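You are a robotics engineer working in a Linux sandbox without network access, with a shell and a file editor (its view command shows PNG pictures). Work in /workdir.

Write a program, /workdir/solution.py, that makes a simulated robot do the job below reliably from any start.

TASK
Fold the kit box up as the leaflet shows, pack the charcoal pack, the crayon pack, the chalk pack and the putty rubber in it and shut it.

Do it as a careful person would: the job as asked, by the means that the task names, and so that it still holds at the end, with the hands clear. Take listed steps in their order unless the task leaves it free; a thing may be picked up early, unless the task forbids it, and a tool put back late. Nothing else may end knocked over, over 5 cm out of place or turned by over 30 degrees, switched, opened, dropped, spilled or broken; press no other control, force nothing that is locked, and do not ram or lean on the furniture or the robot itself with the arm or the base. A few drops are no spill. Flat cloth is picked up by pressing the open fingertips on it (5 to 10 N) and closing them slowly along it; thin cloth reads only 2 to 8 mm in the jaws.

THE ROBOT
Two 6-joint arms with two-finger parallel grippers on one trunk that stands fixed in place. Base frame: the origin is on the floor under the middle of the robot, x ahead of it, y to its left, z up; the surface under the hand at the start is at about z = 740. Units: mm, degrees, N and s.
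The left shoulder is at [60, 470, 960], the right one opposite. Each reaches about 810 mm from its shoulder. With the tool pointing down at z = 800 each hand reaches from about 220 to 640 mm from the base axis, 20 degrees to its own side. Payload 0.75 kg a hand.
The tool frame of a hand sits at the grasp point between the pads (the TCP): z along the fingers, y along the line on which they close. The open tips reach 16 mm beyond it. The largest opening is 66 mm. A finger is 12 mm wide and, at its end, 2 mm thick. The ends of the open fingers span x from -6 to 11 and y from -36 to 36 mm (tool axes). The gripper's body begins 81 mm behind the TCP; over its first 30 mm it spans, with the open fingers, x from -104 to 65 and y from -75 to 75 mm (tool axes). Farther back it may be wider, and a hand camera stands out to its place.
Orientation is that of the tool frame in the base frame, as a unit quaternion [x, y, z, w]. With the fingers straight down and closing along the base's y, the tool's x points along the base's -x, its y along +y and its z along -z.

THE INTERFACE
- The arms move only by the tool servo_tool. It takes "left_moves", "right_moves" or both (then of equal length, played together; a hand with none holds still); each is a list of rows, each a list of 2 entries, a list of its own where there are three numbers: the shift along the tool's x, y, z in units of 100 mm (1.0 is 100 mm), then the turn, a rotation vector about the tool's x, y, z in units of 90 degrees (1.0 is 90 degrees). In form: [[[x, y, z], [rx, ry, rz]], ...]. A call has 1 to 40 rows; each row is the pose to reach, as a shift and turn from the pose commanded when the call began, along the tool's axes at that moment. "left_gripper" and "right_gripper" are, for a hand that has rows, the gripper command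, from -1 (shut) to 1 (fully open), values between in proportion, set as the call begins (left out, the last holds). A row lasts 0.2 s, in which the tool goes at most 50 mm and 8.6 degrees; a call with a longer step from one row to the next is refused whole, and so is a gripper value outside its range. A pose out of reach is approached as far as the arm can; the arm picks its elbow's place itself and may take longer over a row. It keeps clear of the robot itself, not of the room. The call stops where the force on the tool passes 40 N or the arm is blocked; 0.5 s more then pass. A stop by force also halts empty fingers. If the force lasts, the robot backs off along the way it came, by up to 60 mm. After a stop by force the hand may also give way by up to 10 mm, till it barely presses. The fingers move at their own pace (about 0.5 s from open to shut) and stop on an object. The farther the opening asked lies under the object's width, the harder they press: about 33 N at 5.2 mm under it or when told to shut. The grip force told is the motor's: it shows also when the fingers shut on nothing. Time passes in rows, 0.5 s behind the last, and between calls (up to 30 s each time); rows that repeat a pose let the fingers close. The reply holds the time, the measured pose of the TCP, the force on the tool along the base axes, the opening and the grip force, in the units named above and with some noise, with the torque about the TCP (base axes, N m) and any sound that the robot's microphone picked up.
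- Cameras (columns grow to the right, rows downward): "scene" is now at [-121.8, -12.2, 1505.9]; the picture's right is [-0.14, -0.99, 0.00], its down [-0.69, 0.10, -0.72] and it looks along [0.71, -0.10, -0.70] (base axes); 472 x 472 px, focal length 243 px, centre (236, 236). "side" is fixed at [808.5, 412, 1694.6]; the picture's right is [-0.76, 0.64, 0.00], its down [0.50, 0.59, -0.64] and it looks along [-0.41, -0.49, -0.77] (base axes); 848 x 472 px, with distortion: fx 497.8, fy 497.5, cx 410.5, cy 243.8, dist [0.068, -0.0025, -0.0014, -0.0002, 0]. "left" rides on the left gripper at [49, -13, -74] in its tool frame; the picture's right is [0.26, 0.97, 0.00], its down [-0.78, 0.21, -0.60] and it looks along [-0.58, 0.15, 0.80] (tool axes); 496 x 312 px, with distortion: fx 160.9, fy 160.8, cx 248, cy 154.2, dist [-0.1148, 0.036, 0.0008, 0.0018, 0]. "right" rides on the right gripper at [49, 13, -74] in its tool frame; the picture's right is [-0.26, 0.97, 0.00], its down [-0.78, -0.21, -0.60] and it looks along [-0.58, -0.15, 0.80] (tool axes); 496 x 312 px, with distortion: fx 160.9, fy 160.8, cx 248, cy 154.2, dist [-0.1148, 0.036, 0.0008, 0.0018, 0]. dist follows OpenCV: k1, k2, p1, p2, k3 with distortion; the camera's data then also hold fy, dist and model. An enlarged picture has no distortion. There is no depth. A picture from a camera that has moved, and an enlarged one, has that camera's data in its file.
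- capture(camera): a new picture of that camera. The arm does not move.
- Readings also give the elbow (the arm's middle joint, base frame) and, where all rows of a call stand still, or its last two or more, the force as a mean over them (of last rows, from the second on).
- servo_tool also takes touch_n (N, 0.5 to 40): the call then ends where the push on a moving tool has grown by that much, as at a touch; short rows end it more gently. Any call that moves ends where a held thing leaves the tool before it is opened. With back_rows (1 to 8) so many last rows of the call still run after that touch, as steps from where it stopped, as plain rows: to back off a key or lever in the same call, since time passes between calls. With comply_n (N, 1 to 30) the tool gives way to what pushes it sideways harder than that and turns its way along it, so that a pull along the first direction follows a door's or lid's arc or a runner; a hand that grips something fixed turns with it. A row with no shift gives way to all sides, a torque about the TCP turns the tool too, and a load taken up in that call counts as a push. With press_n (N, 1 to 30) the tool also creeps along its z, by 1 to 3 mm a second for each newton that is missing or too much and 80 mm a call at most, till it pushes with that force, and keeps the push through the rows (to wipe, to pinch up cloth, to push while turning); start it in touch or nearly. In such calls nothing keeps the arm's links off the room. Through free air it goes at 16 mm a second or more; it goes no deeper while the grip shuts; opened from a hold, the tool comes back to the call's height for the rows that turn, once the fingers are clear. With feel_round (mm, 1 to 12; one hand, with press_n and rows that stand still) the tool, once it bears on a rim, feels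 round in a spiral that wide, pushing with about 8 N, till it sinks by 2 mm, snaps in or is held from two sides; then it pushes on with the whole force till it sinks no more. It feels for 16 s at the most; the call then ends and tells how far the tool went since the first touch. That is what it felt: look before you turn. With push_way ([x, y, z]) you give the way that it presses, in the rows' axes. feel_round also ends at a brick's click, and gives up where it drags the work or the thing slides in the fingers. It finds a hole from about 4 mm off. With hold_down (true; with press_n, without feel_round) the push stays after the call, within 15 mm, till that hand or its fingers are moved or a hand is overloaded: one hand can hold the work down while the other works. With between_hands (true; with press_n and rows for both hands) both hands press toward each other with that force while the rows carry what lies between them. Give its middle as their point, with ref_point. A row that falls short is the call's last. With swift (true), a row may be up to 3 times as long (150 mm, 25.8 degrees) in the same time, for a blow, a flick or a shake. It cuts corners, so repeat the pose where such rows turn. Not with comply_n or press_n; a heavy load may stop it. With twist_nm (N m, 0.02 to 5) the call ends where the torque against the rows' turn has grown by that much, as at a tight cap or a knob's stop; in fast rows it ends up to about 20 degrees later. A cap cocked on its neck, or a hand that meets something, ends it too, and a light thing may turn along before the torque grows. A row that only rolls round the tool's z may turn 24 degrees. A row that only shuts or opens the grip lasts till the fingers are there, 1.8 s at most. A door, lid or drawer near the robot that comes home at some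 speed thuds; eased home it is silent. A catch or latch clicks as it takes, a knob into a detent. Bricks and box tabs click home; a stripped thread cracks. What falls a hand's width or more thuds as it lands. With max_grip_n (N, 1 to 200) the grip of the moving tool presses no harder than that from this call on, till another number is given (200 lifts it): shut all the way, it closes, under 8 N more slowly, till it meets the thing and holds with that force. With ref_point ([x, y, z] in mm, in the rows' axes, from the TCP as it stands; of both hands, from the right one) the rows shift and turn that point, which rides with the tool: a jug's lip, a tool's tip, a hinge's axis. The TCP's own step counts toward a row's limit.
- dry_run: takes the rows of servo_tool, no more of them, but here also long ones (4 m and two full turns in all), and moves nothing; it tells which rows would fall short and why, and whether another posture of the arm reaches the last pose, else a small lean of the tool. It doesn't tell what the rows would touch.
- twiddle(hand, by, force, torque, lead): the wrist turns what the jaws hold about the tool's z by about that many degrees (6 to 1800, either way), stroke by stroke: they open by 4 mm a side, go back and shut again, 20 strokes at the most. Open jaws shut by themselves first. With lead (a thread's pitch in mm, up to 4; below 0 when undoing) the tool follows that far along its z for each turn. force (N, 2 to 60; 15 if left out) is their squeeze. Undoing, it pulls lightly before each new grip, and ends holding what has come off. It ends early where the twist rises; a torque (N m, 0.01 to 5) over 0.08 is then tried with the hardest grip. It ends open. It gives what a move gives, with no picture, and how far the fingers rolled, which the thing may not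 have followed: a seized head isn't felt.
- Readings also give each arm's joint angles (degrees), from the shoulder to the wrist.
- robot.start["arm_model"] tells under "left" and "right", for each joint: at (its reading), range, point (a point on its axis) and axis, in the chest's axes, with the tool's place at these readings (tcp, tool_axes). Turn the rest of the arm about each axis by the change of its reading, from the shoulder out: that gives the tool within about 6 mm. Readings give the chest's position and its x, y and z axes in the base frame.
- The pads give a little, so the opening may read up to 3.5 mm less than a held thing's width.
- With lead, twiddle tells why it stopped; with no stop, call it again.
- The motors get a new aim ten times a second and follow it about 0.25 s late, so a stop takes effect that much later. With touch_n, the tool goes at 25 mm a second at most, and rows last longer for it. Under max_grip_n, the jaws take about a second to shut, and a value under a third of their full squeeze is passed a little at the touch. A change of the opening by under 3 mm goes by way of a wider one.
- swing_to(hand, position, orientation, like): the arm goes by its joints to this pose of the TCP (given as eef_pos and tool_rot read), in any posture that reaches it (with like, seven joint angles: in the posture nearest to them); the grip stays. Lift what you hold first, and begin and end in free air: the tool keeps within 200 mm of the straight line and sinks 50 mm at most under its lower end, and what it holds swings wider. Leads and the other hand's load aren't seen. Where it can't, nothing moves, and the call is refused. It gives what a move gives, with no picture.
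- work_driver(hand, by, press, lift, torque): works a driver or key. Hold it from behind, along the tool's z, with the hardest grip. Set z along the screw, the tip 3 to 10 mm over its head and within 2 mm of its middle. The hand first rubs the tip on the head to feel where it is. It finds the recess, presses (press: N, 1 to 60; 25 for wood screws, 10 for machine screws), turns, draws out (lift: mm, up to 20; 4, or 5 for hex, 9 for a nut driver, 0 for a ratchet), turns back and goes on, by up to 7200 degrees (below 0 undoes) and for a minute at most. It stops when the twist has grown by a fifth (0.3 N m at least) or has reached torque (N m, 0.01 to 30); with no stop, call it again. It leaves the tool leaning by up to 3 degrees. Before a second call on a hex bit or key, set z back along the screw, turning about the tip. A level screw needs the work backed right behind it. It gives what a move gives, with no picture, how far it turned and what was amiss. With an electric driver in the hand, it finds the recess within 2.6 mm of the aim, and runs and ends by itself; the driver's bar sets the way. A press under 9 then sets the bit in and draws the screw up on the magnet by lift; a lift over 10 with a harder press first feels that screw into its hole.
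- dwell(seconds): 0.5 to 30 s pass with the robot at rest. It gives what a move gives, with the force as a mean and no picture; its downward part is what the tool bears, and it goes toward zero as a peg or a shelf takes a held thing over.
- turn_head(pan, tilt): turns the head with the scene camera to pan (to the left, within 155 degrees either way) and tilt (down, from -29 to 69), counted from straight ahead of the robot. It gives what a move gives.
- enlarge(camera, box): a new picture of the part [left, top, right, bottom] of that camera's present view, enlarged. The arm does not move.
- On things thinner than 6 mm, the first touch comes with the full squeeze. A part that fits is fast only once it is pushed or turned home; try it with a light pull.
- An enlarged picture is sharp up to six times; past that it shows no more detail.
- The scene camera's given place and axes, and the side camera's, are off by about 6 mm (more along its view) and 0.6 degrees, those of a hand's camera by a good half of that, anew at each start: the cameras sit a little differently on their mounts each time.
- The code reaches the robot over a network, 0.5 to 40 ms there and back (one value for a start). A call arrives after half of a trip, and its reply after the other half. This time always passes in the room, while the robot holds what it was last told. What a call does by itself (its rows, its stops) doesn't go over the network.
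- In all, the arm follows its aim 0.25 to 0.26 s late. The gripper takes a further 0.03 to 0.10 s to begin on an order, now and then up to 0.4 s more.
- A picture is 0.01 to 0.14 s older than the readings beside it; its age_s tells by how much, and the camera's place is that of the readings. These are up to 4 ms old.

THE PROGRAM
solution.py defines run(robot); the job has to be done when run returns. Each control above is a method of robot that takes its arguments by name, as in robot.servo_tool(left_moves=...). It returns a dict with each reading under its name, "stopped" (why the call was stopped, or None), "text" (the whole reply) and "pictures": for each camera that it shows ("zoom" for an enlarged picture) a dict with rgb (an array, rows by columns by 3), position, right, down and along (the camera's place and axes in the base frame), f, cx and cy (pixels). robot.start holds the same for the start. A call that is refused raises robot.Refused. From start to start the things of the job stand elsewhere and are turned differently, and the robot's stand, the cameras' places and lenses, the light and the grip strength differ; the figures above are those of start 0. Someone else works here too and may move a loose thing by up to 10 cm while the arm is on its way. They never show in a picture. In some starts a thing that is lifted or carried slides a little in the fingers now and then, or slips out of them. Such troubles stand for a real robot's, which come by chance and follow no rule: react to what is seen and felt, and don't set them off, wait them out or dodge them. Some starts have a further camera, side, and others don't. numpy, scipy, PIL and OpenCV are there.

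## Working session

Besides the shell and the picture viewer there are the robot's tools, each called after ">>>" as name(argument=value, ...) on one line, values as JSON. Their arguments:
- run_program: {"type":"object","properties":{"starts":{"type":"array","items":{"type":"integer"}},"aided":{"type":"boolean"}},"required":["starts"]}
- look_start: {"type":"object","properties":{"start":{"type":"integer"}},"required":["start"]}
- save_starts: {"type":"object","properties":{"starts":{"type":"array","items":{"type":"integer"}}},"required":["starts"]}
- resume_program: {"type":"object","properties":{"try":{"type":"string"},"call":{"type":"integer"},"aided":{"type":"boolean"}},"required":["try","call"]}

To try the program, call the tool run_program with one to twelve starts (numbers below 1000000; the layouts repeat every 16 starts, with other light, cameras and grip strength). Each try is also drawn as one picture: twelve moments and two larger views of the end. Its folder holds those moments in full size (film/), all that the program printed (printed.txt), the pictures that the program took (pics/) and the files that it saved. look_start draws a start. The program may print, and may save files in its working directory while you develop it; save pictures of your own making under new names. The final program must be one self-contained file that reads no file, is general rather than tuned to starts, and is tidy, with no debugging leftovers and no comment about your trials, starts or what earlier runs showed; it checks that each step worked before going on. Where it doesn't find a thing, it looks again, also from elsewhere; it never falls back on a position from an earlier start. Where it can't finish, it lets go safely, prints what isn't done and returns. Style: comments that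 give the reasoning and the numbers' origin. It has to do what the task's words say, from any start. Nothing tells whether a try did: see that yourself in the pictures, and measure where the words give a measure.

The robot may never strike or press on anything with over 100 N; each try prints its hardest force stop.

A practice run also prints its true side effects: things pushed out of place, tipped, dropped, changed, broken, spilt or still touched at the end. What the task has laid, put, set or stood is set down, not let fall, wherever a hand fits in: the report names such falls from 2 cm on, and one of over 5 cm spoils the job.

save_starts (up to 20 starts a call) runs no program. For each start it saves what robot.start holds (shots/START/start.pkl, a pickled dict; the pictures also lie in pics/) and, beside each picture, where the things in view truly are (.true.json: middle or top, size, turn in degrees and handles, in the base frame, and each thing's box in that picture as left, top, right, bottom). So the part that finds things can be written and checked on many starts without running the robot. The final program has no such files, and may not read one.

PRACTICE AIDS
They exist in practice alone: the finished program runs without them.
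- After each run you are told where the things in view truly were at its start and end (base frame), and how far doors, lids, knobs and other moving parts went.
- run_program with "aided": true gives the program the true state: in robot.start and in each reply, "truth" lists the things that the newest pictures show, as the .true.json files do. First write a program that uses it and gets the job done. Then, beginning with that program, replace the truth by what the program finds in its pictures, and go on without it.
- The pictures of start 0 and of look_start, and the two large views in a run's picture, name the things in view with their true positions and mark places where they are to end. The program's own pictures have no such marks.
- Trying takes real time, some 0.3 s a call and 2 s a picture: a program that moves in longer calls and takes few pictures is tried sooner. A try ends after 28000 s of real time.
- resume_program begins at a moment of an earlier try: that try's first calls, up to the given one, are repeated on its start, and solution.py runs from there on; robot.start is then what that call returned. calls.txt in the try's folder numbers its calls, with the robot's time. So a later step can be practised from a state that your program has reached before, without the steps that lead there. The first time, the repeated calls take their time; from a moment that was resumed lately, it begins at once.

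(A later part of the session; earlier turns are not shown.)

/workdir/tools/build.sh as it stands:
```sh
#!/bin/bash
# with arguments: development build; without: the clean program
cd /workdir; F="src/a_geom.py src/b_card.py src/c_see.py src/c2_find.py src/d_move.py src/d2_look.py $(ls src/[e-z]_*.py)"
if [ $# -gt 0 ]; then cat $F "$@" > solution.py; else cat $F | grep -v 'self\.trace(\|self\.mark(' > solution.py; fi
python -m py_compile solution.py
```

```bash
cd /workdir && cat src/a_geom.py src/b_card.py
```

```text
"""Folds the kit box, packs the four packs in it and shuts it.

Lengths are in mm, angles in degrees, forces in N.  Positions are true ones in the base frame; the arms' readings
are corrected by a calibration that is made on the flat blank at the beginning.
"""
from collections import Counter, namedtuple
from copy import copy, deepcopy
from functools import partial
from itertools import product

import cv2
import numpy as np
from scipy.spatial.transform import Rotation

TABLE = 740.
PLATE = 185., 838.                                   # x and z of the front edge of the plate that carries the arms
UP = np.array([0., 0., 1.])


class Trouble(Exception):
    """A step did not go as planned.  The hands withdraw and the step is planned anew from a fresh look."""


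class NoWay(Trouble):
    """Something stands in a hand's way."""


class NoPlan(Trouble):
    """The hands cannot do a step where the things are now.  Nothing has moved."""


def unit(v):
    v = np.asarray(v, float)
    return v / np.linalg.norm(v)


def sind(a):
    return np.sin(np.radians(a))


def cosd(a):
    return np.cos(np.radians(a))


def wrap(a, period=360.):
    return (a + period / 2) % period - period / 2


def turn(vector):
    """Rotation matrix of a rotation vector in degrees."""
    return Rotation.from_rotvec(np.radians(vector)).as_matrix()


def turn_of(R):
    return np.degrees(Rotation.from_matrix(R).as_rotvec())


def about_y(a):
    c, s = cosd(a), sind(a)
    return np.array([[c, 0, s], [0, 1, 0], [-s, 0, c]])


def about_z(a):
    c, s = cosd(a), sind(a)
    return np.array([[c, -s, 0], [s, c, 0], [0, 0, 1]])


def tool_frame(z, y):
    """Tool orientation with the fingers along z, closing as nearly along y as they can."""
    z = unit(z)
    y = unit(y - np.dot(y, z) * z)
    return np.column_stack([np.cross(y, z), y, z])


# ---------------------------------------------------------------------------------------------------- the arms
# Link lengths and joint ranges (less a little) are those of robot.start["arm_model"]; the wrist is kept off its
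# straight, singular posture.  "side" is +1 for the left arm and -1 for the right one, whose rolling joints count
# the other way round.
UPPER_ARM = np.array([59.55, 0., 300.])
FOREARM = 300.
WRIST_TO_TCP = 199.7
JOINT_RANGE = np.array([[-172, 172], [-102, 68], [4, 176], [-150, 150], [10, 122], [-168, 168.]])
STIFFNESS = np.array([8., 5.2, 7.5, 1.8, 3.4, 1.])   # N m per degree by which a joint trails its command


def shoulder(side):
    return np.array([60., 470. * side, 960.])


def arm_chain(side, q):
    """TCP, tool orientation, and each joint's axis and a point on it."""
    A = about_z(-side * q[0])
    B = A @ about_y(q[1])
    C = B @ about_y(q[2])
    D = C @ about_z(-side * q[3])
    R = D @ about_y(q[4]) @ about_z(-side * q[5])
    s = shoulder(side)
    elbow = s + B @ UPPER_ARM
    wrist = elbow + FOREARM * C[:, 2]
    axes = np.array([-side * UP, A[:, 1], A[:, 1], -side * C[:, 2], D[:, 1], -side * R[:, 2]])
    return wrist + WRIST_TO_TCP * R[:, 2], R, axes, np.array([s, s, elbow, wrist, wrist, wrist])


def arm_joints(side, p, R):
    """Joint angles for a pose with the wrist bent down, and their margin to the ends of range and reach."""
    w = p - WRIST_TO_TCP * R[:, 2] - shoulder(side)
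    upper, kink = np.linalg.norm(UPPER_ARM), np.degrees(np.arctan2(UPPER_ARM[0], UPPER_ARM[2]))
    reach = np.linalg.norm(w)
    bend = np.degrees(np.arccos(np.clip((reach ** 2 - upper ** 2 - FOREARM ** 2) / (2 * upper * FOREARM), -1, 1)))
    pan = np.degrees(np.arctan2(w[1], w[0]))
    lift = np.degrees(np.arctan2(np.hypot(w[0], w[1]), w[2])
                      - np.arctan2(FOREARM * sind(bend), upper + FOREARM * cosd(bend)))
    M = (about_z(pan) @ about_y(lift + bend)).T @ R
    q = np.r_[-side * pan, lift - kink, bend + kink, np.degrees(
        [-side * np.arctan2(M[1, 2], M[0, 2]), np.arccos(np.clip(M[2, 2], -1, 1)),
         -side * np.arctan2(M[2, 1], -M[2, 0])])]
    # The last 10 mm of reach leave the elbow nearly straight; 3 mm of reach count as a degree.
    return q, min(np.min(q - JOINT_RANGE[:, 0]), np.min(JOINT_RANGE[:, 1] - q), (596 - reach) / 3)


def joint_load(side, q):
    """Degrees by which gravity pulls each joint off its command, and half the play that its friction leaves.

    The factors (degrees per metre of lever) were fitted to readings against commands in free air.
    """
    _, R, axes, at = arm_chain(side, q)
    elbow, wrist = at[2], at[3]
    hand = wrist + 100 * R[:, 2]

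    def lever(i, point):
        d = point - at[i]
        return (axes[i, 1] * d[0] - axes[i, 0] * d[1]) / 1000

    sag = np.array([0, .32 * lever(1, elbow) + 1.23 * lever(1, wrist) + 1.46 * lever(1, hand),
                    .28 * lever(2, wrist) + 1.07 * lever(2, hand), 4.3 * lever(3, hand), 2.1 * lever(4, hand), 0])
    return sag, np.array([.16, .28 + 1.7 * abs(lever(1, hand)), .42, .17, .28, .18])


def fingertip(y=0.):
    """Middle of a fingertip's end in the tool frame; y is half the opening, signed for the finger meant."""
    return np.array([2.5, y, 16.])


FINGER = ((2, 10, 6), (4, -8, 12), (8, -35, 19), (12, -65, 25))     # spheres: outward of the pad, along z, radius


def hand_spheres(side, p, R, opening):
    """Centres and radii of spheres that cover the gripper (the interface gives its size) and the forearm."""
    y = opening / 2
    parts = np.array([[0, s * (y + d), z, r] for s in (1, -1) for d, z, r in FINGER]
                     + [[0, 50, -100, 27], [0, -50, -100, 27], [0, 0, -108, 38], [48, 0, -82, 22], [-76, 0, -108, 32],
                        [-42, 0, -118, 30], [0, 0, -155, 42], [0, 0, -200, 40]], float)
    at = arm_chain(side, arm_joints(side, p, R)[0])[3]
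    forearm = [at[3] + (at[2] - at[3]) * k for k in (.2, .4, .6, .8, 1)]
    return np.vstack([p + parts[:, :3] @ R.T, forearm]), np.r_[parts[:, 3], [38] * 5]


def gap_between(a, b):
    """Gap between the spheres of two arms, less the 18 mm that the robot itself keeps between them."""
    return np.min(np.linalg.norm(a[0][:, None] - b[0], axis=2) - a[1][:, None] - b[1]) - 18


# ---------------------------------------------------------------------------------------------------- the blank
# Box axes: the origin lies on the table under the middle of the base, v runs toward the lid, u across.
# The outlines were measured on pictures of the flat blank.
HALF = 1.5                                           # half the card's thickness


def mirrored(outline):
    return [(-u, v) for u, v in outline[::-1]]


def both_halves(outline):
    return outline + mirrored(outline)


SIDE = [(96.5, -98.5), (149.6, -98.5), (149.6, 98.5), (96.5, 98.5)]
BACK_EAR = [(100.2, 98.2), (147.9, 98.2), (147.9, 138.2), (137.9, 157.9), (100.2, 157.9)]
FRONT_EAR = [(u, -v) for u, v in BACK_EAR[::-1]]
WING = [(91.9, 160), (102, 162.1), (110.3, 168.2), (119.4, 178.1), (127.7, 191.3), (137, 208.7), (137, 323.5),
        (91.9, 340.5)]
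# name: (panel that it hangs on, a point of its crease, way from the crease to its free edge, outline)
PANELS = {
    'base': (None, None, None, both_halves([(96.5, -101.5), (96.5, 101.5)])),
    'side+': ('base', (96.5, 0), (1, 0), SIDE),
    'side-': ('base', (-96.5, 0), (-1, 0), mirrored(SIDE)),
    'front ear+': ('side+', (124, -98.2), (0, -1), FRONT_EAR),
    'front ear-': ('side-', (-124, -98.2), (0, -1), mirrored(FRONT_EAR)),
    'back ear+': ('side+', (124, 98.2), (0, 1), BACK_EAR),
    'back ear-': ('side-', (-124, 98.2), (0, 1), mirrored(BACK_EAR)),
    'front': ('base', (0, -101.5), (0, -1), both_halves([(97.9, -154.6), (97.9, -101.5)])),
    'top': ('front', (0, -154.6), (0, -1), both_halves([(93.7, -161.4), (93.7, -154.6)])),
    'inner': ('top', (0, -161.4), (0, -1), both_halves(
        [(34.6, -213), (36.8, -216), (68.4, -216), (70.3, -213), (90.5, -213), (93.7, -161.4)])),
    'back': ('base', (0, 101.5), (0, 1), both_halves([(96.5, 101.5), (96.5, 154.6)])),
    'lid': ('back', (0, 154.6), (0, 1), both_halves([(91.9, 154.6), (91.9, 347.6)])),
    'wing+': ('lid', (91.9, 266), (1, 0), WING),
    'wing-': ('lid', (-91.9, 266), (-1, 0), mirrored(WING)),
    'flap': ('lid', (0, 347.6), (0, 1), both_halves([(86.5, 347.6), (75.5, 392.6)])),
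}
NAMES = list(PANELS)
CREASES = NAMES[1:]


def edge_points():
    """Points every 5 mm round all panels: their panel's number, flat position and outward direction."""
    found = []
    for i, (_, _, _, outline) in enumerate(PANELS.values()):
        corners = np.array(outline, float)
        for a, b in zip(corners, np.roll(corners, -1, 0)):
            count, along = int(np.linalg.norm(b - a) / 5), unit(b - a)
            found += [[i, *(a + (b - a) * (j + .5) / count), 0, along[1], -along[0], 0] for j in range(count)]
    found = np.array(found)
    return found[:, 0].astype(int), found[:, 1:4], found[:, 4:]


def half_planes(outline):
    """Outward directions and distances of the sides of an outline's hull, repeated to make eight of them."""
    hull = cv2.convexHull(np.float32(outline))[:, 0].astype(float)
    along = np.roll(hull, -1, 0) - hull
    outward = np.c_[along[:, 1], -along[:, 0]] / np.linalg.norm(along, axis=1)[:, None]
    return np.resize(outward, (8, 2)).T, np.resize(np.sum(outward * hull, 1), (1, 8))


def hangs_on(name, crease):
    return name is not None and (name == crease or hangs_on(PANELS[name][0], crease))


EDGE_PANEL, EDGE_POINT, EDGE_OUTWARD = edge_points()
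ALONG = np.abs(EDGE_OUTWARD[:, 0]) > .7              # the points on edges that run along the blank
OUTWARD, LIMIT = (np.array(part) for part in zip(*(half_planes(panel[3]) for panel in PANELS.values())))
MOVED_BY = np.array([[hangs_on(name, crease) for crease in CREASES] for name in NAMES])


class Box:
    """The blank at some place with its creases at some angles (0 flat, 90 as in the shut box)."""

    def __init__(self, x, y, yaw, angles):
        self.origin, self.yaw, self.axes = np.array([x, y, TABLE]), yaw, about_z(yaw)
        self.angles = {name: angles.get(name, 0.) for name in CREASES}
        # For each panel, rotation and shift from flat box coordinates to the base frame.
        self.frames = {'base': (self.axes, self.origin + HALF * UP)}
        for name in CREASES:
            parent, point, (du, dv), _ = PANELS[name]
            fold, point = turn(np.array([dv, -du, 0]) * self.angles[name]), np.r_[point, 0.]
            R, t = self.frames[parent]
            self.frames[name] = R @ fold, t + R @ (point - fold @ point)
        self.turns, self.shifts = (np.array(part) for part in zip(*self.frames.values()))

    def but(self, angles):
        return Box(*self.origin[:2], self.yaw, {**self.angles, **angles})

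    def toward(self, goal, share):
        """The box as it is, slid by a share of the way to another place."""
        return Box(*(self.origin + share * (goal.origin - self.origin))[:2],
                   self.yaw + share * wrap(goal.yaw - self.yaw), self.angles)

    def at(self, u, v, z=0.):
        return self.origin + self.axes @ [u, v, z]

    def way(self, u, v, z=0.):
        return self.axes @ [u, v, z]

    def local(self, point):
        return (point - self.origin) @ self.axes

    def on(self, name, u, v, z=0.):
        """Where the point of a panel now is that lies at (u, v), z over the card's middle, in the flat blank."""
        R, t = self.frames[name]
        return t + R @ [u, v, z]

    def crease(self, name):
        """A point of the crease, the way in which the panel runs when flat, and the way in which it folds."""
        parent, point, way, _ = PANELS[name]
        R = self.frames[parent][0]
        return self.on(parent, *point), R @ np.r_[way, 0.], R[:, 2]

    def edges(self):
        """The edge points with their outward directions and their panels' normals."""
        R, t = self.turns[EDGE_PANEL], self.shifts[EDGE_PANEL]
        return np.einsum('nij,nj->ni', R, EDGE_POINT) + t, np.einsum('nij,nj->ni', R, EDGE_OUTWARD), R[:, :, 2]

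    def first_hit(self, eye, rays):
        """For each ray, the multiple of its length at which it first meets a panel (infinite if it meets none)."""
        start, ways = (eye - self.shifts[:, None]) @ self.turns, rays @ self.turns
        far = -start[..., 2] / np.where(np.abs(ways[..., 2]) < 1e-9, 1e-9, ways[..., 2])
        inside = np.all((start[..., :2] + far[..., None] * ways[..., :2]) @ OUTWARD < LIMIT, 2)
        return np.min(np.where(inside & (far > 0), far, np.inf), 0)

    def gaps(self, spheres):
        """Gaps between the panels (rows) and spheres (columns)."""
        flat = (spheres[0] - self.shifts[:, None]) @ self.turns
        beside = np.maximum(np.max(flat[..., :2] @ OUTWARD - LIMIT, 2), 0)
        return np.hypot(beside, flat[..., 2]) - spheres[1] - HALF



# ---------------------------------------------------------------------------------------------------- the packs
PACKS = {'charcoal pack': (135, 36, 18), 'crayon pack': (98, 52, 17), 'chalk pack': (86, 44, 20),
         'putty rubber': (46, 40, 18)}


class Pack:
    """A pack that lies flat, with the middle of its underside at a point and its long side along yaw."""

    def __init__(self, name, origin, yaw):
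        self.name, self.size = name, np.array(PACKS[name], float)
        self.origin, self.yaw, self.axes = np.array(origin, float), yaw, about_z(yaw)

    def at(self, shares):
        """Points given in shares of length and width (from the middle) and of height."""
        return self.origin + (np.array(shares) * self.size) @ self.axes.T

    def corners(self):
        return self.at(list(product((-.5, .5), (-.5, .5), (0, 1))))

    def spheres(self):
        """Spheres as high as the pack, all round its rim."""
        inside = .5 - self.size[2] / 2 / self.size[:2]
        centres = self.at(list(product(np.linspace(-1, 1, 7) * inside[0], (-inside[1], inside[1]), [.5])))
        return centres, np.full(len(centres), self.size[2] / 2)

    def gaps(self, spheres):
        beyond = np.abs((spheres[0] - self.at([0, 0, .5])) @ self.axes) - self.size / 2
        return np.linalg.norm(np.maximum(beyond, 0), axis=1) - spheres[1]
```

```bash
cd /workdir && export OMP_NUM_THREADS=1 OPENBLAS_NUM_THREADS=1; tools/build.sh tools/dev.py tools/x1.py; cat tools/mock2.py; (timeout 500 python tools/mock2.py 0 > /tmp/m2.txt 2>&1 &) ; cat src/c_see.py
```

```text
"""kinematic stand-in with a flat-shaded rendering: catches crashes before a real try"""
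import sys, pickle, json, glob, runpy, numpy as np, cv2, os
from scipy.spatial.transform import Rotation as Rot
G={}; exec(open('/workdir/solution.py').read(),G)
class Refused(Exception): pass
class Mock:
    Refused=Refused
    def __init__(s,n):
        s.start=pickle.load(open(f'/workdir/shots/{n}/start.pkl','rb')); s.t=0; s.st={}; s.mount={}; s.calls=0
        T={t['name']:t for f in glob.glob(f'/workdir/shots/{n}/pics/*.true.json') for t in json.load(open(f))['things']}
        s.box=G['Box'](*T['kit box']['centre'][:2],T['kit box']['yaw'],{}); s.follow=None; s.hold={}
        s.packs={k:G['Pack'](k,(*T[k]['centre'][:2],740),T[k]['yaw']) for k in G['PACKS']}
        for h,side in (('left',1),('right',-1)):
            p,R=np.array(s.start[h+'_eef_pos']),Rot.from_quat(s.start[h+'_tool_rot']).as_matrix(); q=G['arm_joints'](side,p,R)[0]
            cp,cR=G['arm_chain'](side,q-G['joint_load'](side,q)[0])[:2]; s.st[h]=dict(p=cp,R=cR,w=66.,qm=q,side=side)
            c=s.start['pictures'][h]; s.mount[h]=((np.array(c['position'])-p)@R,R.T@np.column_stack([c['right'],c['down'],c['along']]))
    def upd(s,h):
        a=s.st[h]; q,m=G['arm_joints'](a['side'],a['p'],a['R'])
        if m<-4: print('!! limit',h,q,m)
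        sag,f=G['joint_load'](a['side'],q); a['qm']=np.clip(a['qm'],q+sag-f,q+sag+f)
    def pose(s,h): return G['arm_chain'](s.st[h]['side'],s.st[h]['qm'])[:2]
    def reply(s):
        s.calls+=1; r=dict(s.start); r['t']=s.t; r['text']=''; r['pictures']={}
        for h,a in s.st.items():
            p,R=s.pose(h); low=min((p+R@np.array([2.5,k*a['w']/2,16]))[2] for k in (-1,1)); d=max(0,743-low)
            r[h+'_eef_pos']=(p+[0,0,d]).tolist(); r[h+'_tool_rot']=Rot.from_matrix(R).as_quat().tolist(); r[h+'_width']=a['w']; r[h+'_ft_force']=[0,0,d]
        return r
    def swing_to(s,hand,position,orientation,like=None):
        a=s.st[hand]; a['p']=np.array(position); a['R']=Rot.from_quat(orientation).as_matrix(); s.upd(hand); s.t+=1; return s.reply()
    def servo_tool(s,**kw):
        for h,a in s.st.items():
            if h+'_moves' not in kw: continue
            p0,R0=a['p'],a['R']; assert 1<=len(kw[h+'_moves'])<=40
            for t,w in kw[h+'_moves']:
                p=p0+R0@np.array(t)*100; R=R0@Rot.from_rotvec(np.array(w)*np.pi/2).as_matrix()
                if np.linalg.norm(p-a['p'])>50 or np.degrees(Rot.from_matrix(a['R'].T@R).magnitude())>8.6: raise Refused('row too long')
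                a['p'],a['R']=p,R; s.upd(h)
            if h in s.hold:
                k,o,A=s.hold[h]; p,R=s.pose(h); B=R@A; s.packs[k]=G['Pack'](k,p+R@o,np.degrees(np.arctan2(B[1,0],B[0,0])))
            if h+'_gripper' in kw:
                a['w']=(kw[h+'_gripper']+1)*33; p,R=s.pose(h); s.hold.pop(h,None); a['w']=52 if kw.get('max_grip_n')==15 and a['w']>20 else a['w']
                for k,q in s.packs.items():
                    if a['w']<1 and np.linalg.norm(q.origin+[0,0,18]-p)<30 and kw.get('max_grip_n')==20:
                        a['w']=q.size[int(abs(R[:,1]@q.axes[:,1])>.7)]-1; s.hold[h]=k,(q.origin-p)@R,R.T@q.axes
            n=len(kw[h+'_moves'])
        s.t+=.5+.2*n; return s.reply()
    def draw(s,c):
        import gc
        if s.follow is None: s.follow=[o for o in gc.get_objects() if isinstance(o,G['Rig'])][0]
        if s.follow.box_found and getattr(s,'want',None) is not None: s.box=s.want; s.want=None
        box=G['Box'](*s.box.origin[:2],s.box.yaw,s.follow.known.box.angles)
        _=s.follow.known.box if s.follow.box_found and s.calls>45 else s.box
        H,W=c['rgb'].shape[:2]; im=np.zeros((H,W,3),np.uint8); im[:]=(90,110,135); A=np.column_stack([c['right'],c['down'],c['along']])
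        uv=np.stack(np.meshgrid(np.arange(W)+.5,np.arange(H)+.5),-1).reshape(-1,2); rays=np.c_[(uv-[c['cx'],c['cy']])/c['f'],np.ones(len(uv))]@A.T
        im.reshape(-1,3)[np.isfinite(box.first_hit(np.array(c['position']),rays))]=(170,135,95)
        for k,col in zip(s.packs,((60,58,58),(190,75,60),(60,120,60),(215,165,65))):
            d=(s.packs[k].corners()-c['position'])@A
            if d[:,2].min()>10: cv2.fillConvexPoly(im,cv2.convexHull(np.int32((d[:,:2]/d[:,2:]*c['f']+[c['cx']-.5,c['cy']-.5])*16)),col,shift=4)
        return dict({k:v for k,v in c.items() if k not in('dist','fy')},rgb=im)
    def capture(s,camera):
        r=s.reply(); c=dict(s.start['pictures'][camera])
        if camera in s.st:
            p,R=s.pose(camera); A=R@s.mount[camera][1]; c.update(position=p+R@s.mount[camera][0],right=A[:,0],down=A[:,1],along=A[:,2])
        r['pictures']={camera:s.draw(c)}; return r
    def enlarge(s,camera,box):
        r=s.reply(); c=dict(s.start['pictures'][camera]); k=c['rgb'].shape[1]/(box[2]-box[0])
        c.update(f=c['f']*k,cx=(c['cx']-box[0])*k,cy=(c['cy']-box[1])*k); r['pictures']={'zoom':s.draw(c)}; return r
    def dwell(s,seconds): s.t+=seconds; return s.reply()
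    def turn_head(s,pan,tilt): return s.reply()
if __name__=='__main__':
    os.makedirs('/tmp/mock',exist_ok=True); os.chdir('/tmp/mock')
    m=Mock(int(sys.argv[1])); od=G['Job'].drag
    def drag(j,g): od(j,g); m.want=g
    G['Job'].drag=drag; op=G['Job'].press_front
    def pf(j): op(j); j.clicks=2
    G['Job'].press_front=pf; G['LIMIT_S']=1e9; G['run'](m); print('mock ok, t=',m.t,'calls',m.calls)
# ---------------------------------------------------------------------------------------------------- seeing
# One vector holds all that is estimated from pictures.  For each arm: six joint zeros, then shift and turn of its
# camera on the gripper.  Then shift and turn of the scene camera, x, y and yaw of the box, and its crease angles.
ARM_AT = {'left': 0, 'right': 12}
SCENE_AT, BOX_AT, CREASE_AT = 24, 30, 33
# Spreads to begin with, from the errors that the interface names; the wrist's zeros are the least sure.
SPREAD = np.r_[[1.2, 1.2, 1.2, 3, 2, 3, 4, 4, 4, .2, .2, .2] * 2, [5] * 3, [.5] * 3, 10, 10, 3, [.3] * len(CREASES)]
FLEX = np.array([0, 0, .4, 0, 0, 0])                 # what the links bend, as a share of the joints' sag
# Warmth, greenness and lightness (see View) less those of the card; so taken they hardly change with light and camera.
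COLOURS = {'card': (0, 0, -.15), 'table': (-.38, -.01, -.3), 'paper': (-.2, -.01, .3), 'charcoal pack': (-.24, -.01, -.8),
           'crayon pack': (.12, -.15, -.25), 'chalk pack': (-.25, .12, -.4), 'putty rubber': (.2, .07, -.1)}
KINDS = list(COLOURS)
TABLE_WARMTH = COLOURS['table'][0]


def true_joints(side, q, zero):
    return q + zero + FLEX * joint_load(side, q)[0]


def sample(image, uv):
    grid = np.float32(np.clip(uv, -9, 9999).reshape(len(uv), -1, 2))
    return cv2.remap(image, grid[..., 0], grid[..., 1], cv2.INTER_LINEAR).reshape(uv.shape[:-1] + image.shape[2:])


class View:
    """A picture, freed of distortion, with its camera as the robot tells it."""

    def __init__(self, camera, picture, joints, spheres, tint=None):
        self.camera, self.joints, self.spheres = camera, joints, spheres
        self.rgb, self.f = picture['rgb'], picture['f']
        self.centre = np.array([picture['cx'], picture['cy']]) - .5
        if 'dist' in picture:
            lens = np.array([[self.f, 0, self.centre[0]], [0, picture['fy'], self.centre[1]], [0, 0, 1]])
            border = np.array([60, 30])              # straightening a wide lens spreads the picture
            self.centre = self.centre + border
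            plain = np.array([[self.f, 0, self.centre[0]], [0, self.f, self.centre[1]], [0, 0, 1]])
            size = tuple(int(n) for n in np.array(self.rgb.shape[1::-1]) + 2 * border)
            maps = cv2.initUndistortRectifyMap(lens, np.array(picture['dist'], float), None, plain, size, cv2.CV_32FC1)
            self.rgb = cv2.remap(self.rgb, *maps, cv2.INTER_LINEAR)
        self.size = np.array(self.rgb.shape[1::-1])
        left, _, right = np.linalg.svd(np.column_stack([picture['right'], picture['down'], picture['along']]))
        self.told = np.array(picture['position'], float), left @ right
        smooth = cv2.GaussianBlur(np.float32(self.rgb), (0, 0), .6)
        red, green, blue = cv2.split(smooth)
        colours = np.dstack([(red - blue) / (red + blue + 16), (2 * green - red - blue) / (2 * green + red + blue + 32),
                             np.log(smooth.mean(2) + 8)])
        # The colour cast differs between cameras.  Unless it is known, the card's colour is taken from the warm part
        # of the table's middle, or else a usual one.
        if tint is None:
            spots = sample(colours, self.pixels(self.told, np.array(list(product(range(230, 570, 8), range(-400, 400, 8),
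                                                                                 [TABLE])))))
            warm = spots[spots[:, 0] > .13]
            tint = np.median(warm, 0) if len(warm) > 30 else np.array([.27, .01, 4.95])
        self.tint, self.colours = tint, np.float32(colours - tint)

    def pose(self, state):
        """The camera's true place and axes according to a state."""
        eye, axes = self.told
        if self.camera == 'scene':
            return eye + state[SCENE_AT:SCENE_AT + 3], turn(state[SCENE_AT + 3:SCENE_AT + 6]) @ axes
        arm, side = state[ARM_AT[self.camera]:][:12], 1 if self.camera == 'left' else -1
        p0, R0 = arm_chain(side, self.joints)[:2]
        p, R = arm_chain(side, true_joints(side, self.joints, arm[:6]))[:2]
        return p + R @ ((eye - p0) @ R0 + arm[6:9]), R @ turn(arm[9:]) @ R0.T @ axes

    def moved(self, joints, spheres):
        """This hand camera's view as it would be from other joint readings, for planning (the picture is the old one)."""
        side, view = 1 if self.camera == 'left' else -1, copy(self)
        (p0, R0), (p, R) = arm_chain(side, self.joints)[:2], arm_chain(side, joints)[:2]
        view.joints, view.spheres = joints, spheres
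        view.told = p + R @ R0.T @ (self.told[0] - p0), R @ R0.T @ self.told[1]
        return view

    def unknowns(self):
        return range(SCENE_AT, BOX_AT) if self.camera == 'scene' else range(ARM_AT[self.camera], ARM_AT[self.camera] + 12)

    def pixels(self, pose, points):
        seen = (points - pose[0]) @ pose[1]
        return self.centre + self.f * seen[..., :2] / np.maximum(seen[..., 2:], 1e-3)

    def rays(self, pose, pixels):
        """Rays through pixels, scaled to a depth of 1 mm."""
        return np.c_[(pixels - self.centre) / self.f, np.ones(len(pixels))] @ pose[1].T

    def kinds(self, pixels):
        """For each pixel the number of the nearest colour, or -1 where it is black or outside the picture."""
        colours = sample(self.colours, pixels)
        # Shadows change the lightness far more than the rest.
        nearest = np.argmin(np.sum(((colours[..., None, :] - list(COLOURS.values())) / [.05, .035, .35]) ** 2, -1), -1)
        inside = np.all((pixels >= 0) & (pixels <= self.size - 1), -1)
        return np.where(inside & (colours[..., 2] > -2.5), nearest, -1)

    def hidden(self, pose, points):
        """Which points the arms may hide, or the plate that carries them."""
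        centres, radii = self.spheres[0] - pose[0], self.spheres[1]
        apart = np.linalg.norm(centres, axis=1)
        sight = points - pose[0]
        far = np.linalg.norm(sight, axis=1)[:, None]
        along = sight @ centres.T / far
        over_plate = points[:, 0] - sight[:, 0] * (PLATE[1] - points[:, 2]) / np.maximum(-sight[:, 2], 1) < PLATE[0] + 4
        return over_plate | np.any(
            (apart > 1.3 * radii) & (along > 0) & (along < far) & (apart ** 2 - along ** 2 < radii ** 2), 1)


def box_of(state):
    return Box(*state[BOX_AT:CREASE_AT], dict(zip(CREASES, state[CREASE_AT:])))


class Outline:
    """The box's edge points that a view should show against the table, each with the line of pixels across it."""

    def __init__(self, view, pose, box):
        points, outward, normal = box.edges()
        depth = (points - pose[0]) @ pose[1][:, 2]
        middle = view.pixels(pose, points)
        along = view.pixels(pose, points + np.cross(normal, outward)) - middle
        across = np.c_[along[:, 1], -along[:, 0]] / np.maximum(np.linalg.norm(along, axis=1), 1e-6)[:, None]
        across *= np.sign(np.sum(across * (view.pixels(pose, points + outward) - middle), 1) + 1e-9)[:, None]
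        # Of the card's two faces, the one that lies farther out in the picture makes the outline.
        thick = np.sum(across * (view.pixels(pose, points + HALF * normal) - middle), 1)
        face = np.where(thick > 0, HALF, -HALF)
        pixel = middle + np.abs(thick)[:, None] * across
        keep = np.nonzero((depth > 25) & np.all((pixel > 3) & (pixel < view.size - 4), 1)
                          & ~view.hidden(pose, points))[0]
        step = np.clip(5 * view.f / depth[keep], 3, 8)[:, None] * across[keep]
        own, near, far = (box.first_hit(pose[0], view.rays(pose, p)) - depth[keep]
                          for p in (middle[keep] - .3 * step, pixel[keep] + .4 * step, pixel[keep] + step))
        free = (own > -12) & np.isinf(near) & np.isinf(far)
        self.index = i = keep[free]
        self.face, self.pixel, self.across, self.found = face[i], pixel[i], across[i], pixel[i]

    def evidence(self, view, offsets):
        """How much the picture looks like the edge at each of these half-pixel offsets across it."""
        steps = np.arange(offsets[0] - 4, offsets[-1] + 4.1, .5)
        line = self.pixel[:, None] + steps[None, :, None] * self.across[:, None]
        warmth, _, light = np.moveaxis(sample(view.colours, line), 2, 0)
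        k = np.arange(len(offsets)) + 8

        def mean(profile, first, last):
            total = np.c_[np.zeros(len(profile)), np.cumsum(profile, 1)]
            return (total[:, k + last + 1] - total[:, k + first]) / (last - first + 1)

        # Card inside and blue table outside.  The robot is grey; so is the table where it is washed out, but far lighter.
        bluest = TABLE_WARMTH * np.interp(mean(light, 3, 8), (-1, -.5), (.82, .62))
        fits = (mean(warmth, -8, -3) > -.14) & (mean(warmth, 3, 8) < bluest) & (mean(light, 3, 8) > -1.8)
        return np.where(fits, (mean(warmth, 1, 3) - mean(warmth, -3, -1)) / TABLE_WARMTH, 0)

    def match(self, view, reach):
        """Looks for each edge point within reach pixels, and keeps those that are found."""
        self.wanted = self.index
        if not len(self.index):
            return
        offsets = np.arange(-reach, reach + .1, .5)
        score = self.evidence(view, offsets)
        best = np.argmax(score * (1 - .4 * (offsets / reach) ** 2), 1)
        rows, j = np.arange(len(best)), np.clip(best, 1, len(offsets) - 2)
        a, b, c = score[rows, j - 1], score[rows, j], score[rows, j + 1]
        shift = offsets[j] + .5 * np.clip(.5 * (a - c) / np.minimum(a - 2 * b + c, -1e-6), -1, 1)
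        good = (j == best) & (b > .12)
        self.found = self.pixel + shift[:, None] * self.across
        self.keep(good)

    def keep(self, which):
        self.index, self.face, self.across, self.found = (
            values[which] for values in (self.index, self.face, self.across, self.found))


def equations(view, outline, state, scale):
    """Normal equations for the state from one view, and the misses in pixels.  Misses beyond scale count little."""
    pose, box = view.pose(state), box_of(state)
    points, _, normal = box.edges()
    points = points[outline.index] + outline.face[:, None] * normal[outline.index]
    miss = np.sum(outline.across * (view.pixels(pose, points) - outline.found), 1)
    seen = (points - pose[0]) @ pose[1]
    # Change of the miss per mm that the point moves.
    slope = (np.c_[outline.across, -np.sum(outline.across * seen[:, :2], 1) / seen[:, 2]]
             * (view.f / seen[:, 2:])) @ pose[1].T
    by_camera = -np.c_[slope, np.radians(np.cross(points - pose[0], slope))]
    J = np.zeros((len(miss), len(state)))
    for i in view.unknowns():
        moved = view.pose(state + .01 * (np.arange(len(state)) == i))
        J[:, i] = by_camera @ np.r_[moved[0] - pose[0], turn_of(moved[1] @ pose[1].T)] / .01
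    J[:, BOX_AT:CREASE_AT] = np.c_[slope[:, :2], np.radians(np.cross(points - box.origin, slope)[:, 2])]
    for i, name in enumerate(CREASES):
        point, out, up = box.crease(name)
        J[:, CREASE_AT + i] = (np.radians(np.cross(points - point, slope) @ np.cross(out, up))
                               * MOVED_BY[EDGE_PANEL[outline.index], i])
    weight = 1 / (1 + (miss / scale) ** 2) ** 2 / (1.5 * scale) ** 2
    # Each picture has a small pose error of its own (play in the joints), which no number of edge points averages out.
    own = np.array([.3] * 3 + [.02] * 3 if view.camera == 'scene' else [.7] * 3 + [.15] * 3)
    shared = J.T @ (weight[:, None] * by_camera)
    takes = shared @ np.linalg.inv(by_camera.T @ (weight[:, None] * by_camera) + np.diag(own ** -2))
    return (J.T @ (weight[:, None] * J) - takes @ shared.T,
            J.T @ (weight * miss) - takes @ (by_camera.T @ (weight * miss)), miss)


class Estimate:
    """The state with its covariance; each look at the box corrects both (an iterated Kalman update)."""

    def __init__(self):
        self.state, self.cov = np.zeros(len(SPREAD)), np.diag(SPREAD ** 2)
        self.locked = []                 # the creases that the tabs hold at a right angle
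        self.built = None, None

    @property
    def box(self):
        if not np.array_equal(self.built[0], self.state):
            self.built = self.state.copy(), box_of(self.state)
        return self.built[1]

    def suppose(self, index, value, spread):
        """Forgets what was known of one unknown."""
        self.cov[index], self.cov[:, index] = 0, 0
        self.state[index], self.cov[index, index] = value, spread ** 2

    def place_box(self, x, y, yaw, spread=10.):
        for i, (value, s) in enumerate(((x, spread), (y, spread), (yaw, spread / 3))):
            self.suppose(BOX_AT + i, value, s)

    def set_crease(self, name, angle, spread=10.):
        self.suppose(CREASE_AT + CREASES.index(name), angle, spread)

    def loosen(self, creases, spread):
        """Adds to the doubt about those of the creases that can still move."""
        for i, name in enumerate(CREASES, CREASE_AT):
            self.cov[i, i] += spread ** 2 * (name in creases and name not in self.locked)

    def promise(self, view):
        """The information that a view is expected to give."""
        return equations(view, Outline(view, view.pose(self.state), self.box), self.state, 1.5)[0]

    def fit(self, views, reaches, first=None):
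        """State and covariance that fit the views, and the numbers of the edge points wanted and of those that fit."""
        state, known = (self.state if first is None else first).copy(), np.linalg.inv(self.cov)
        for reach in reaches:
            outlines = [Outline(view, view.pose(state), box_of(state)) for view in views]
            for view, outline in zip(views, outlines):
                outline.match(view, reach)
            for scale in (max(reach / 2.5, 1), max(reach / 5, .8)):
                parts = [equations(view, outline, state, scale) for view, outline in zip(views, outlines)]
                information = known + sum(part[0] for part in parts)
                state -= np.linalg.solve(information, known @ (state - self.state) + sum(part[1] for part in parts))
        return (state, np.linalg.inv(information), np.concatenate([outline.wanted for outline in outlines]),
                np.concatenate([outline.index[np.abs(part[2]) < 1.8] for outline, part in zip(outlines, parts)]))

    def scan(self, views, state, guesses):
        """Tries the doubtful creases at all angles, and the guesses for several at once, against the box's silhouette.

        The edge fit only finds what is near the estimate; this finds a fold that has not turned out as meant.
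        """
        shadows, spread = [Silhouette(view, view.pose(state)) for view in views], np.sqrt(np.diag(self.cov))

        def worth(trial):
            off = (trial - self.state)[CREASE_AT:] / np.maximum(spread[CREASE_AT:], 2)
            box = box_of(trial)
            return sum(shadow.cover(box) for shadow in shadows) - 25 * np.sum(np.log(1 + off ** 2))

        def changed(angles):
            trial = state.copy()
            trial[[CREASE_AT + CREASES.index(name) for name in angles]] = list(angles.values())
            return trial

        doubtful = [name for name in CREASES if spread[CREASE_AT + CREASES.index(name)] > 3]
        state = max([state] + [changed(guess) for guess in guesses], key=worth)
        for name in doubtful:
            state = max([state] + [changed({name: angle}) for angle in range(-48 * ('ear' in name), 125, 6)], key=worth)
        for step, name in product((6, 3, 3), doubtful):
            angle = state[CREASE_AT + CREASES.index(name)]
            state = max([state, changed({name: angle - step}), changed({name: angle + step})], key=worth)
        return state


class Silhouette:
    """A view as votes: card speaks for the box being in front of a pixel, table against it."""

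    def __init__(self, view, pose):
        self.view, self.pose = view, pose
        pixels = np.dstack(np.meshgrid(*(np.arange(0., n, 2) for n in view.size)))
        kinds, rays = view.kinds(pixels), view.rays(pose, pixels.reshape(-1, 2))
        points = pose[0] + rays * ((TABLE + 30 - pose[0][2]) / np.minimum(rays[:, 2:], -.05))
        self.votes = np.float32(kinds == 0) - np.float32(kinds == 1)
        self.votes[view.hidden(pose, points).reshape(kinds.shape)] = 0

    def cover(self, box):
        """The sum of the votes, in pixels, that the box would cover."""
        points, _, normal = box.edges()
        shape = np.zeros(self.votes.shape, np.uint8)
        ahead = (points - self.pose[0]) @ self.pose[1][:, 2] > 15
        for face in (HALF, -HALF):
            pixels = np.int32(self.view.pixels(self.pose, (points + face * normal)[ahead]) * 8)
            for outline in np.split(pixels, np.nonzero(np.diff(EDGE_PANEL[ahead]))[0] + 1):
                if len(outline) > 2:
                    cv2.fillConvexPoly(shape, cv2.convexHull(outline), 1, shift=4)
        return 4 * cv2.sumElems(self.votes * shape)[0]
```

```bash
cd /workdir && cat src/c2_find.py src/d2_look.py
```

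```text
# ---------------------------------------------------------------------------------------------------- finding
CELL = 4.                                            # mm per cell of the table's map
MAP_X, MAP_Y = np.arange(60, 900, CELL), np.arange(-800, 800, CELL)


def table_map(view, pose, height=0.):
    """The kinds of colour that a view shows, laid on a plane at this height over the table; -1 where unseen."""
    spots = np.dstack([*np.meshgrid(MAP_X, MAP_Y, indexing='ij'), np.full((len(MAP_X), len(MAP_Y)), TABLE + height)])
    kinds = view.kinds(view.pixels(pose, spots))
    return np.where(view.hidden(pose, spots.reshape(-1, 3)).reshape(kinds.shape), -1, kinds)


def on_map(polygons, half):
    """A square patch of map, with the polygons (in mm from its middle) filled in."""
    shape = np.zeros((2 * half + 1,) * 2, np.uint8)
    for polygon in polygons:
        cv2.fillPoly(shape, [np.int32(np.round((polygon[:, 1::-1] / CELL + half) * 16))], 1, shift=4)
    return shape


def matches(votes, shape):
    """For each cell of the map, the sum of the votes under the shape when it is put there."""
    return cv2.matchTemplate(cv2.copyMakeBorder(np.float32(votes), *[len(shape) // 2] * 4, cv2.BORDER_CONSTANT),
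                             np.float32(shape), cv2.TM_CCORR)


def peak(score):
    i, j = np.unravel_index(np.argmax(score), score.shape)
    return score[i, j], MAP_X[i], MAP_Y[j]


def find_box(kinds, eye, box, turns):
    """The share covered, and the box where its shadow, as cast from the camera, best covers the card on a map."""
    found = []
    for yaw in box.yaw + turns:
        trial = Box(*box.origin[:2], yaw, box.angles)
        rays = [np.array([trial.on(name, *corner) for corner in PANELS[name][3]]) - eye for name in NAMES]
        shape = on_map([eye + ray * (TABLE - eye[2]) / ray[:, 2:] - trial.origin for ray in rays], int(430 / CELL))
        # Card counts inside the shape, table in a band round it.
        score = matches(1. * (kinds == 0) - (kinds == 1), 2. * shape - cv2.dilate(shape, np.ones((15, 15))))
        found.append((*peak(score / shape.sum()), yaw))
    share, *place = max(found)
    return share, Box(*place, box.angles)


def find_table(view, pose):
    """x of the table's near edge (the plate's, if that hides it), and y of its right and left edges."""
    kinds = table_map(view, pose)
    rows = (kinds == 1)[(MAP_X > 290) & (MAP_X < 480)]
    right, left = np.median(MAP_Y[rows.argmax(1)]), np.median(MAP_Y[::-1][rows[:, ::-1].argmax(1)])
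    columns = kinds[:, (MAP_Y > right + 30) & (MAP_Y < left - 30)]
    first, first_seen = (columns == 1).argmax(0), (columns >= 0).argmax(0)
    near = MAP_X[int(np.percentile(first, 25))] if np.percentile(first - first_seen, 25) > 1 else PLATE[0]
    return near, right, left


def find_leaflet(view, pose):
    """Middle of the leaflet's foot and the way into it: the near border of the pale patch behind the work."""
    pale = (table_map(view, pose) == KINDS.index('paper')) & (MAP_X > 480)[:, None] & (np.abs(MAP_Y) < 480)
    pale = cv2.morphologyEx(np.uint8(pale), cv2.MORPH_OPEN, np.ones((5, 5)))
    pale = cv2.morphologyEx(pale, cv2.MORPH_CLOSE, np.ones((9, 9)))
    near = np.where(pale.any(0), MAP_X[pale.argmax(0)], np.inf)
    columns = np.nonzero(near < 780)[0]
    best = np.zeros(0, int)
    for a, b in product(columns[::4], repeat=2):
        if 80 < MAP_Y[b] - MAP_Y[a] < 420 and abs(near[b] - near[a]) < .5 * (MAP_Y[b] - MAP_Y[a]):
            off = near[columns] - near[a] - (near[b] - near[a]) * (columns - a) / (b - a)
            if np.sum(np.abs(off) < 7) > len(best) and np.mean(off < -15) < .1:
                best = columns[np.abs(off) < 7]
    if len(best) < 150 / CELL:
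        return None
    slope, x = np.polyfit(MAP_Y[best], near[best], 1)
    y = np.mean(np.percentile(MAP_Y[best], [3, 97]))
    return np.array([x + slope * y, y, TABLE]), unit([1, -slope, 0])


def pack_votes(kinds, name):
    """A pack's colour speaks for it, other things against it.  White may be its print, and black the robot."""
    neutral = [-1, KINDS.index('paper'), KINDS.index('charcoal pack')]
    return np.where(kinds == KINDS.index(name), 1., np.where(np.isin(kinds, neutral), 0., -1.))


def find_pack(kinds, name, table):
    """Where on a map (9 mm over the table) a patch of the pack's colour and size lies amid table or card, if anywhere."""
    kinds = np.where((MAP_X > table[0] + 4)[:, None] & (MAP_Y > table[1] + 4) & (MAP_Y < table[2] - 4), kinds, -1)
    found, ground = [], 1. * np.isin(kinds, (0, 1)) - (kinds > 1)
    for yaw in range(0, 180, 10):
        shape = on_map([Pack(name, (0, 0, 0), yaw).corners()[[0, 2, 6, 4]]], 24)
        ring = cv2.dilate(shape, np.ones((11, 11))) - cv2.dilate(shape, np.ones((7, 7)))
        score = matches(pack_votes(kinds, name), shape) / shape.sum()
        found.append((*peak(np.minimum(score, matches(ground, ring) / ring.sum() + .3) + .1 * score), yaw))
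    score, x, y, yaw = max(found)
    return Pack(name, (x, y, TABLE), yaw) if score > .2 else None


def fit_pack(view, pose, pack, box):
    """The pack moved so that its silhouette best covers its colour in a view; None if that is not seen near it."""
    reach = view.pixels(pose, pack.corners()[:, None] + 35. * np.array(list(product((-1, 1), (-1, 1), [0])))).reshape(-1, 2)
    low, high = np.clip(reach.min(0), 0, view.size - 2), np.clip(reach.max(0), 2, view.size)
    step = max(high - low) / 200
    pixels = np.dstack(np.meshgrid(*(np.arange(a, b + step, step) for a, b in zip(low, high))))
    votes, rays = pack_votes(view.kinds(pixels), pack.name), view.rays(pose, pixels.reshape(-1, 2))
    depth = (pack.origin[2] + pack.size[2] / 2 - pose[0][2]) / np.minimum(rays[:, 2], -.05)
    unseen = (view.hidden(pose, pose[0] + rays * depth[:, None]) | (box.first_hit(pose[0], rays) < depth - 10)
              ).reshape(votes.shape)
    votes[unseen] = 0

    def shape(trial):
        corners = np.int32((view.pixels(pose, trial.corners()) - low) / step * 16)
        return cv2.fillConvexPoly(np.zeros(votes.shape, np.uint8), cv2.convexHull(corners), 1, shift=4) > 0

    def best_of(offsets):
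        """The mean of the best offsets (along, across, turn): where part of it is hidden, several are as good."""
        trials = [Pack(pack.name, pack.origin + pack.axes @ [a, b, 0], pack.yaw + c) for a, b, c in offsets]
        score = np.array([votes[shape(trial)].sum() for trial in trials])
        a, b, c = np.mean(np.array(offsets)[score >= score.max() - .003 * abs(score.max())], 0)
        return Pack(pack.name, pack.origin + pack.axes @ [a, b, 0], pack.yaw + c)

    pack = best_of(list(product(range(-24, 25, 8), range(-24, 25, 8), [0])))
    pack = best_of([(0, 0, c) for c in range(-90, 90, 6)])
    for size in (4, 4, 2, 2, 1, 1):
        pack = best_of(size * np.array(list(product((-1, 0, 1), repeat=3))))
    inside = shape(pack)
    seen = inside & ~unseen
    spilt = np.sum(votes[cv2.dilate(np.uint8(inside), np.ones((25, 25))) > cv2.dilate(np.uint8(inside), np.ones((7, 7)))] > 0)
    good = seen.sum() > .4 * inside.sum() > 0 and votes[seen].mean() > .4 and spilt < .2 * inside.sum()
    return pack if good else None
# ---------------------------------------------------------------------------------------------------- looking
class Watcher(Rig):
    """Keeps the estimate of the box and of the arms' calibration up to date."""

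    def __init__(self, robot):
        super().__init__(robot)
        self.dice = np.random.default_rng(0)
        self.tints = {}                  # the card's colour in each camera
        self.last_view = {hand.name: self.view_of(hand.name, robot.start['pictures'][hand.name]) for hand in self.hands}

    def view_of(self, camera, picture):
        spheres = [np.concatenate(part) for part in zip(*(hand.spheres() for hand in self.hands))]
        joints = None if camera == 'scene' else self.hands[camera == 'right'].read
        return View(camera, picture, joints, spheres, self.tints.get(camera))

    def picture(self, camera):
        self.last_view[camera] = self.view_of(camera, self.call('capture', camera=camera)['pictures'][camera])
        return self.last_view[camera]

    def close_up(self, points):
        """An enlarged scene picture of the part that holds these points."""
        whole = self.last_view['scene']
        pixels = whole.pixels(whole.pose(self.known.state), points)
        half = min(np.ptp(pixels, axis=0).max() / 2 + 6, whole.size.min() / 2)
        middle = np.clip((pixels.min(0) + pixels.max(0)) / 2, half, whole.size - half)
        reply = self.call('enlarge', camera='scene', box=[int(n) for n in np.r_[middle - half, middle + half]])
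        return self.view_of('scene', reply['pictures']['zoom'])

    def viewpoints(self, hand, targets, count):
        """Poses, drawn at random, from which the hand's camera looks at one of the targets."""
        view = self.last_view[hand.name]
        p, R = arm_chain(hand.side, view.joints)[:2]
        eye, axes = (view.told[0] - p) @ R, R.T @ view.told[1]
        poses = []
        for _ in range(40 * count):
            R = turn(np.r_[self.dice.normal(0, 17, 2), 0]) @ about_z(self.dice.uniform(0, 360)) @ about_y(170)
            # The fingers fill the picture's lower middle, so the target is put above them.
            sight = axes @ unit([self.dice.uniform(-.3, .3), -.15, 1]) * self.dice.uniform(190, 290)
            pose = Pose(targets[self.dice.integers(len(targets))] - R @ (eye + sight), R)
            if pose.p[2] > TABLE + 85 and hand.margin(pose) > 6 and self.clearance(hand, pose) > 45:
                poses.append(pose)
                if len(poses) == count:
                    break
        return poses

    def survey(self, hand, targets, count, views):
        """Adds hand camera pictures to the views, taken from where they tell most that is not known yet."""
        information = np.linalg.inv(self.known.cov) + sum(self.known.promise(view) for view in views)
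        options = []
        for pose in self.viewpoints(hand, targets, 16 + 4 * count):
            joints = arm_joints(hand.side, pose.p, pose.R)[0]
            view = self.last_view[hand.name].moved(joints - hand.zero, [np.concatenate(part) for part in zip(
                hand.spheres(pose), self.other(hand).spheres())])
            options.append((pose, joints, self.known.promise(view)))
        while options and count:
            worth = [np.linalg.slogdet(information + gain)[1] - np.abs(joints - hand.joints).max() / 150
                     for _, joints, gain in options]
            pose, _, gain = options.pop(int(np.argmax(worth)))
            try:
                self.travel(hand, pose, OPEN, height=85)
            except NoWay:
                continue
            information, count = information + gain, count - 1
            views.append(self.picture(hand.name))

    def update(self, views, reaches, guesses=None):
        """Corrects the estimate by the views, if much of the outline, lengthwise and across, is where the fit puts it."""
        prior, first = deepcopy(self.known), None
        if guesses is not None:
            first = prior.scan(views, prior.fit(views, (20, 12, 8))[0], guesses)
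            # A crease that is far from where it was meant to be must not be drawn back there.
            for i, name in enumerate(CREASES, CREASE_AT):
                if abs(first[i] - prior.state[i]) > 2 * np.sqrt(prior.cov[i, i]) + 3:
                    prior.set_crease(name, first[i], 8)
        state, cov, wanted, fitting = prior.fit(views, reaches, first)
        if not all(np.sum(facing[fitting]) > max(8, .4 * np.sum(facing[wanted])) for facing in (ALONG, ~ALONG)):
            return False
        self.known.state, self.known.cov = state, cov
        return True

    def locate(self, view, guesses):
        """Puts the box where a scene view shows it, in one of the guessed shapes if that fits clearly better."""
        pose, box = view.pose(self.known.state), self.known.box
        find, cover = partial(find_box, table_map(view, pose), pose[0]), Silhouette(view, pose).cover
        turns = np.arange(-48, 49, 3) if self.box_found else np.arange(-180, 180, 3)
        share, found = find(box, turns)
        if guesses:
            rough = max((find(box.but(guess), np.arange(-12, 13, 6))[1] for guess in guesses), key=cover)
            other = find(rough, turns)
            if cover(other[1]) > 1.06 * cover(found):
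                share, found = other
        if share > .5:
            self.box_found = True
            self.known.place_box(*found.origin[:2], found.yaw)
            for name in CREASES:
                if found.angles[name] != box.angles[name]:
                    self.known.set_crease(name, found.angles[name])
        return share > .5

    def overview(self, guesses=()):
        """Finds the box anywhere on the table, and the packs that the scene camera sees, with the arms out of the way."""
        self.park_both()
        for tilt in (55, 45, 65):
            self.call('turn_head', pan=0, tilt=tilt)
            view = self.picture('scene')
            if self.locate(view, guesses):
                pose = view.pose(self.known.state)
                self.table, self.leaflet = find_table(view, pose), find_leaflet(view, pose) or self.leaflet
                self.note_packs(view, [name for name in PACKS if name not in self.stowed])
                return view
        raise Trouble('the box is not to be seen')

    def note_packs(self, view, names):
        """Enters those of the packs that a view shows elsewhere than they were thought to be, and tells which it shows."""
        kinds = table_map(view, view.pose(self.known.state), 9)
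        found = {name: find_pack(kinds, name, self.table) for name in names}
        for name, pack in found.items():
            if pack and (name not in self.packs or np.linalg.norm((pack.origin - self.packs[name].origin)[:2]) > 25):
                self.packs[name] = self.laid(pack)
        return [name for name in names if found[name]]

    def laid(self, pack):
        """The pack at the height of what it lies on."""
        on_card = np.isfinite(self.known.box.first_hit(pack.origin + 12 * UP, -UP[None])[0])
        return Pack(pack.name, np.r_[pack.origin[:2], TABLE + 2 * HALF * on_card], pack.yaw)

    def calibrate(self):
        """The flat blank is a known pattern: views of it give the joints' zeros and the cameras' places."""
        self.overview()
        box = self.known.box
        views = [self.close_up(box.edges()[0])]
        for hand in self.hands:
            self.survey(hand, [box.at(u, v) for u in (-70, 70) for v in (-120, 0, 150, 300)], 6, views)
            self.park(hand)
        if not self.update(views, (40, 30, 20, 12, 8, 5, 3)):
            raise Trouble('the pictures do not fit the blank')
        self.tints = {camera: np.median([view.tint for view in views if view.camera == camera], 0)
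                      for camera in {view.camera for view in views}}
        self.packs = {}
        self.look()

    def look(self, guesses=()):
        """Measures where the box is and how its creases stand; if the pictures do not fit, with more of them."""
        for count in (1, 2, 3):
            self.overview(guesses)
            box = self.known.box
            views = [self.close_up(box.edges()[0])]
            doubt = np.diag(self.known.cov)[CREASE_AT:]
            targets = [box.at(0, 0), box.at(0, 200)] + [box.crease(name)[0] for name, d in zip(CREASES, doubt) if d > 9]
            for hand in self.hands:
                self.survey(hand, targets, count, views)
            if self.update(views, (12, 8, 5, 3), guesses):
                box = self.known.box
                self.packs.update({name: Pack(name, box.at(*place), box.yaw + yaw) for name, (place, yaw) in self.stowed.items()})
                return views
            self.known.loosen(CREASES, 4)
        raise Trouble('the pictures do not fit the box')

    def confirm(self, hand):
        """Before a hand comes down: nobody has moved the box since the last look."""
        before = self.known.box
        views = [self.close_up(before.edges()[0]), self.picture(hand.name)]
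        state, _, wanted, fitting = self.known.fit(views, (6, 4, 3))
        moved = np.linalg.norm(box_of(state).edges()[0] - before.edges()[0], axis=1).max()
        if moved > 6 or any(np.sum(facing[fitting]) < .3 * np.sum(facing[wanted]) - 3 for facing in (ALONG, ~ALONG)):
            raise Trouble('the box has been moved')
```

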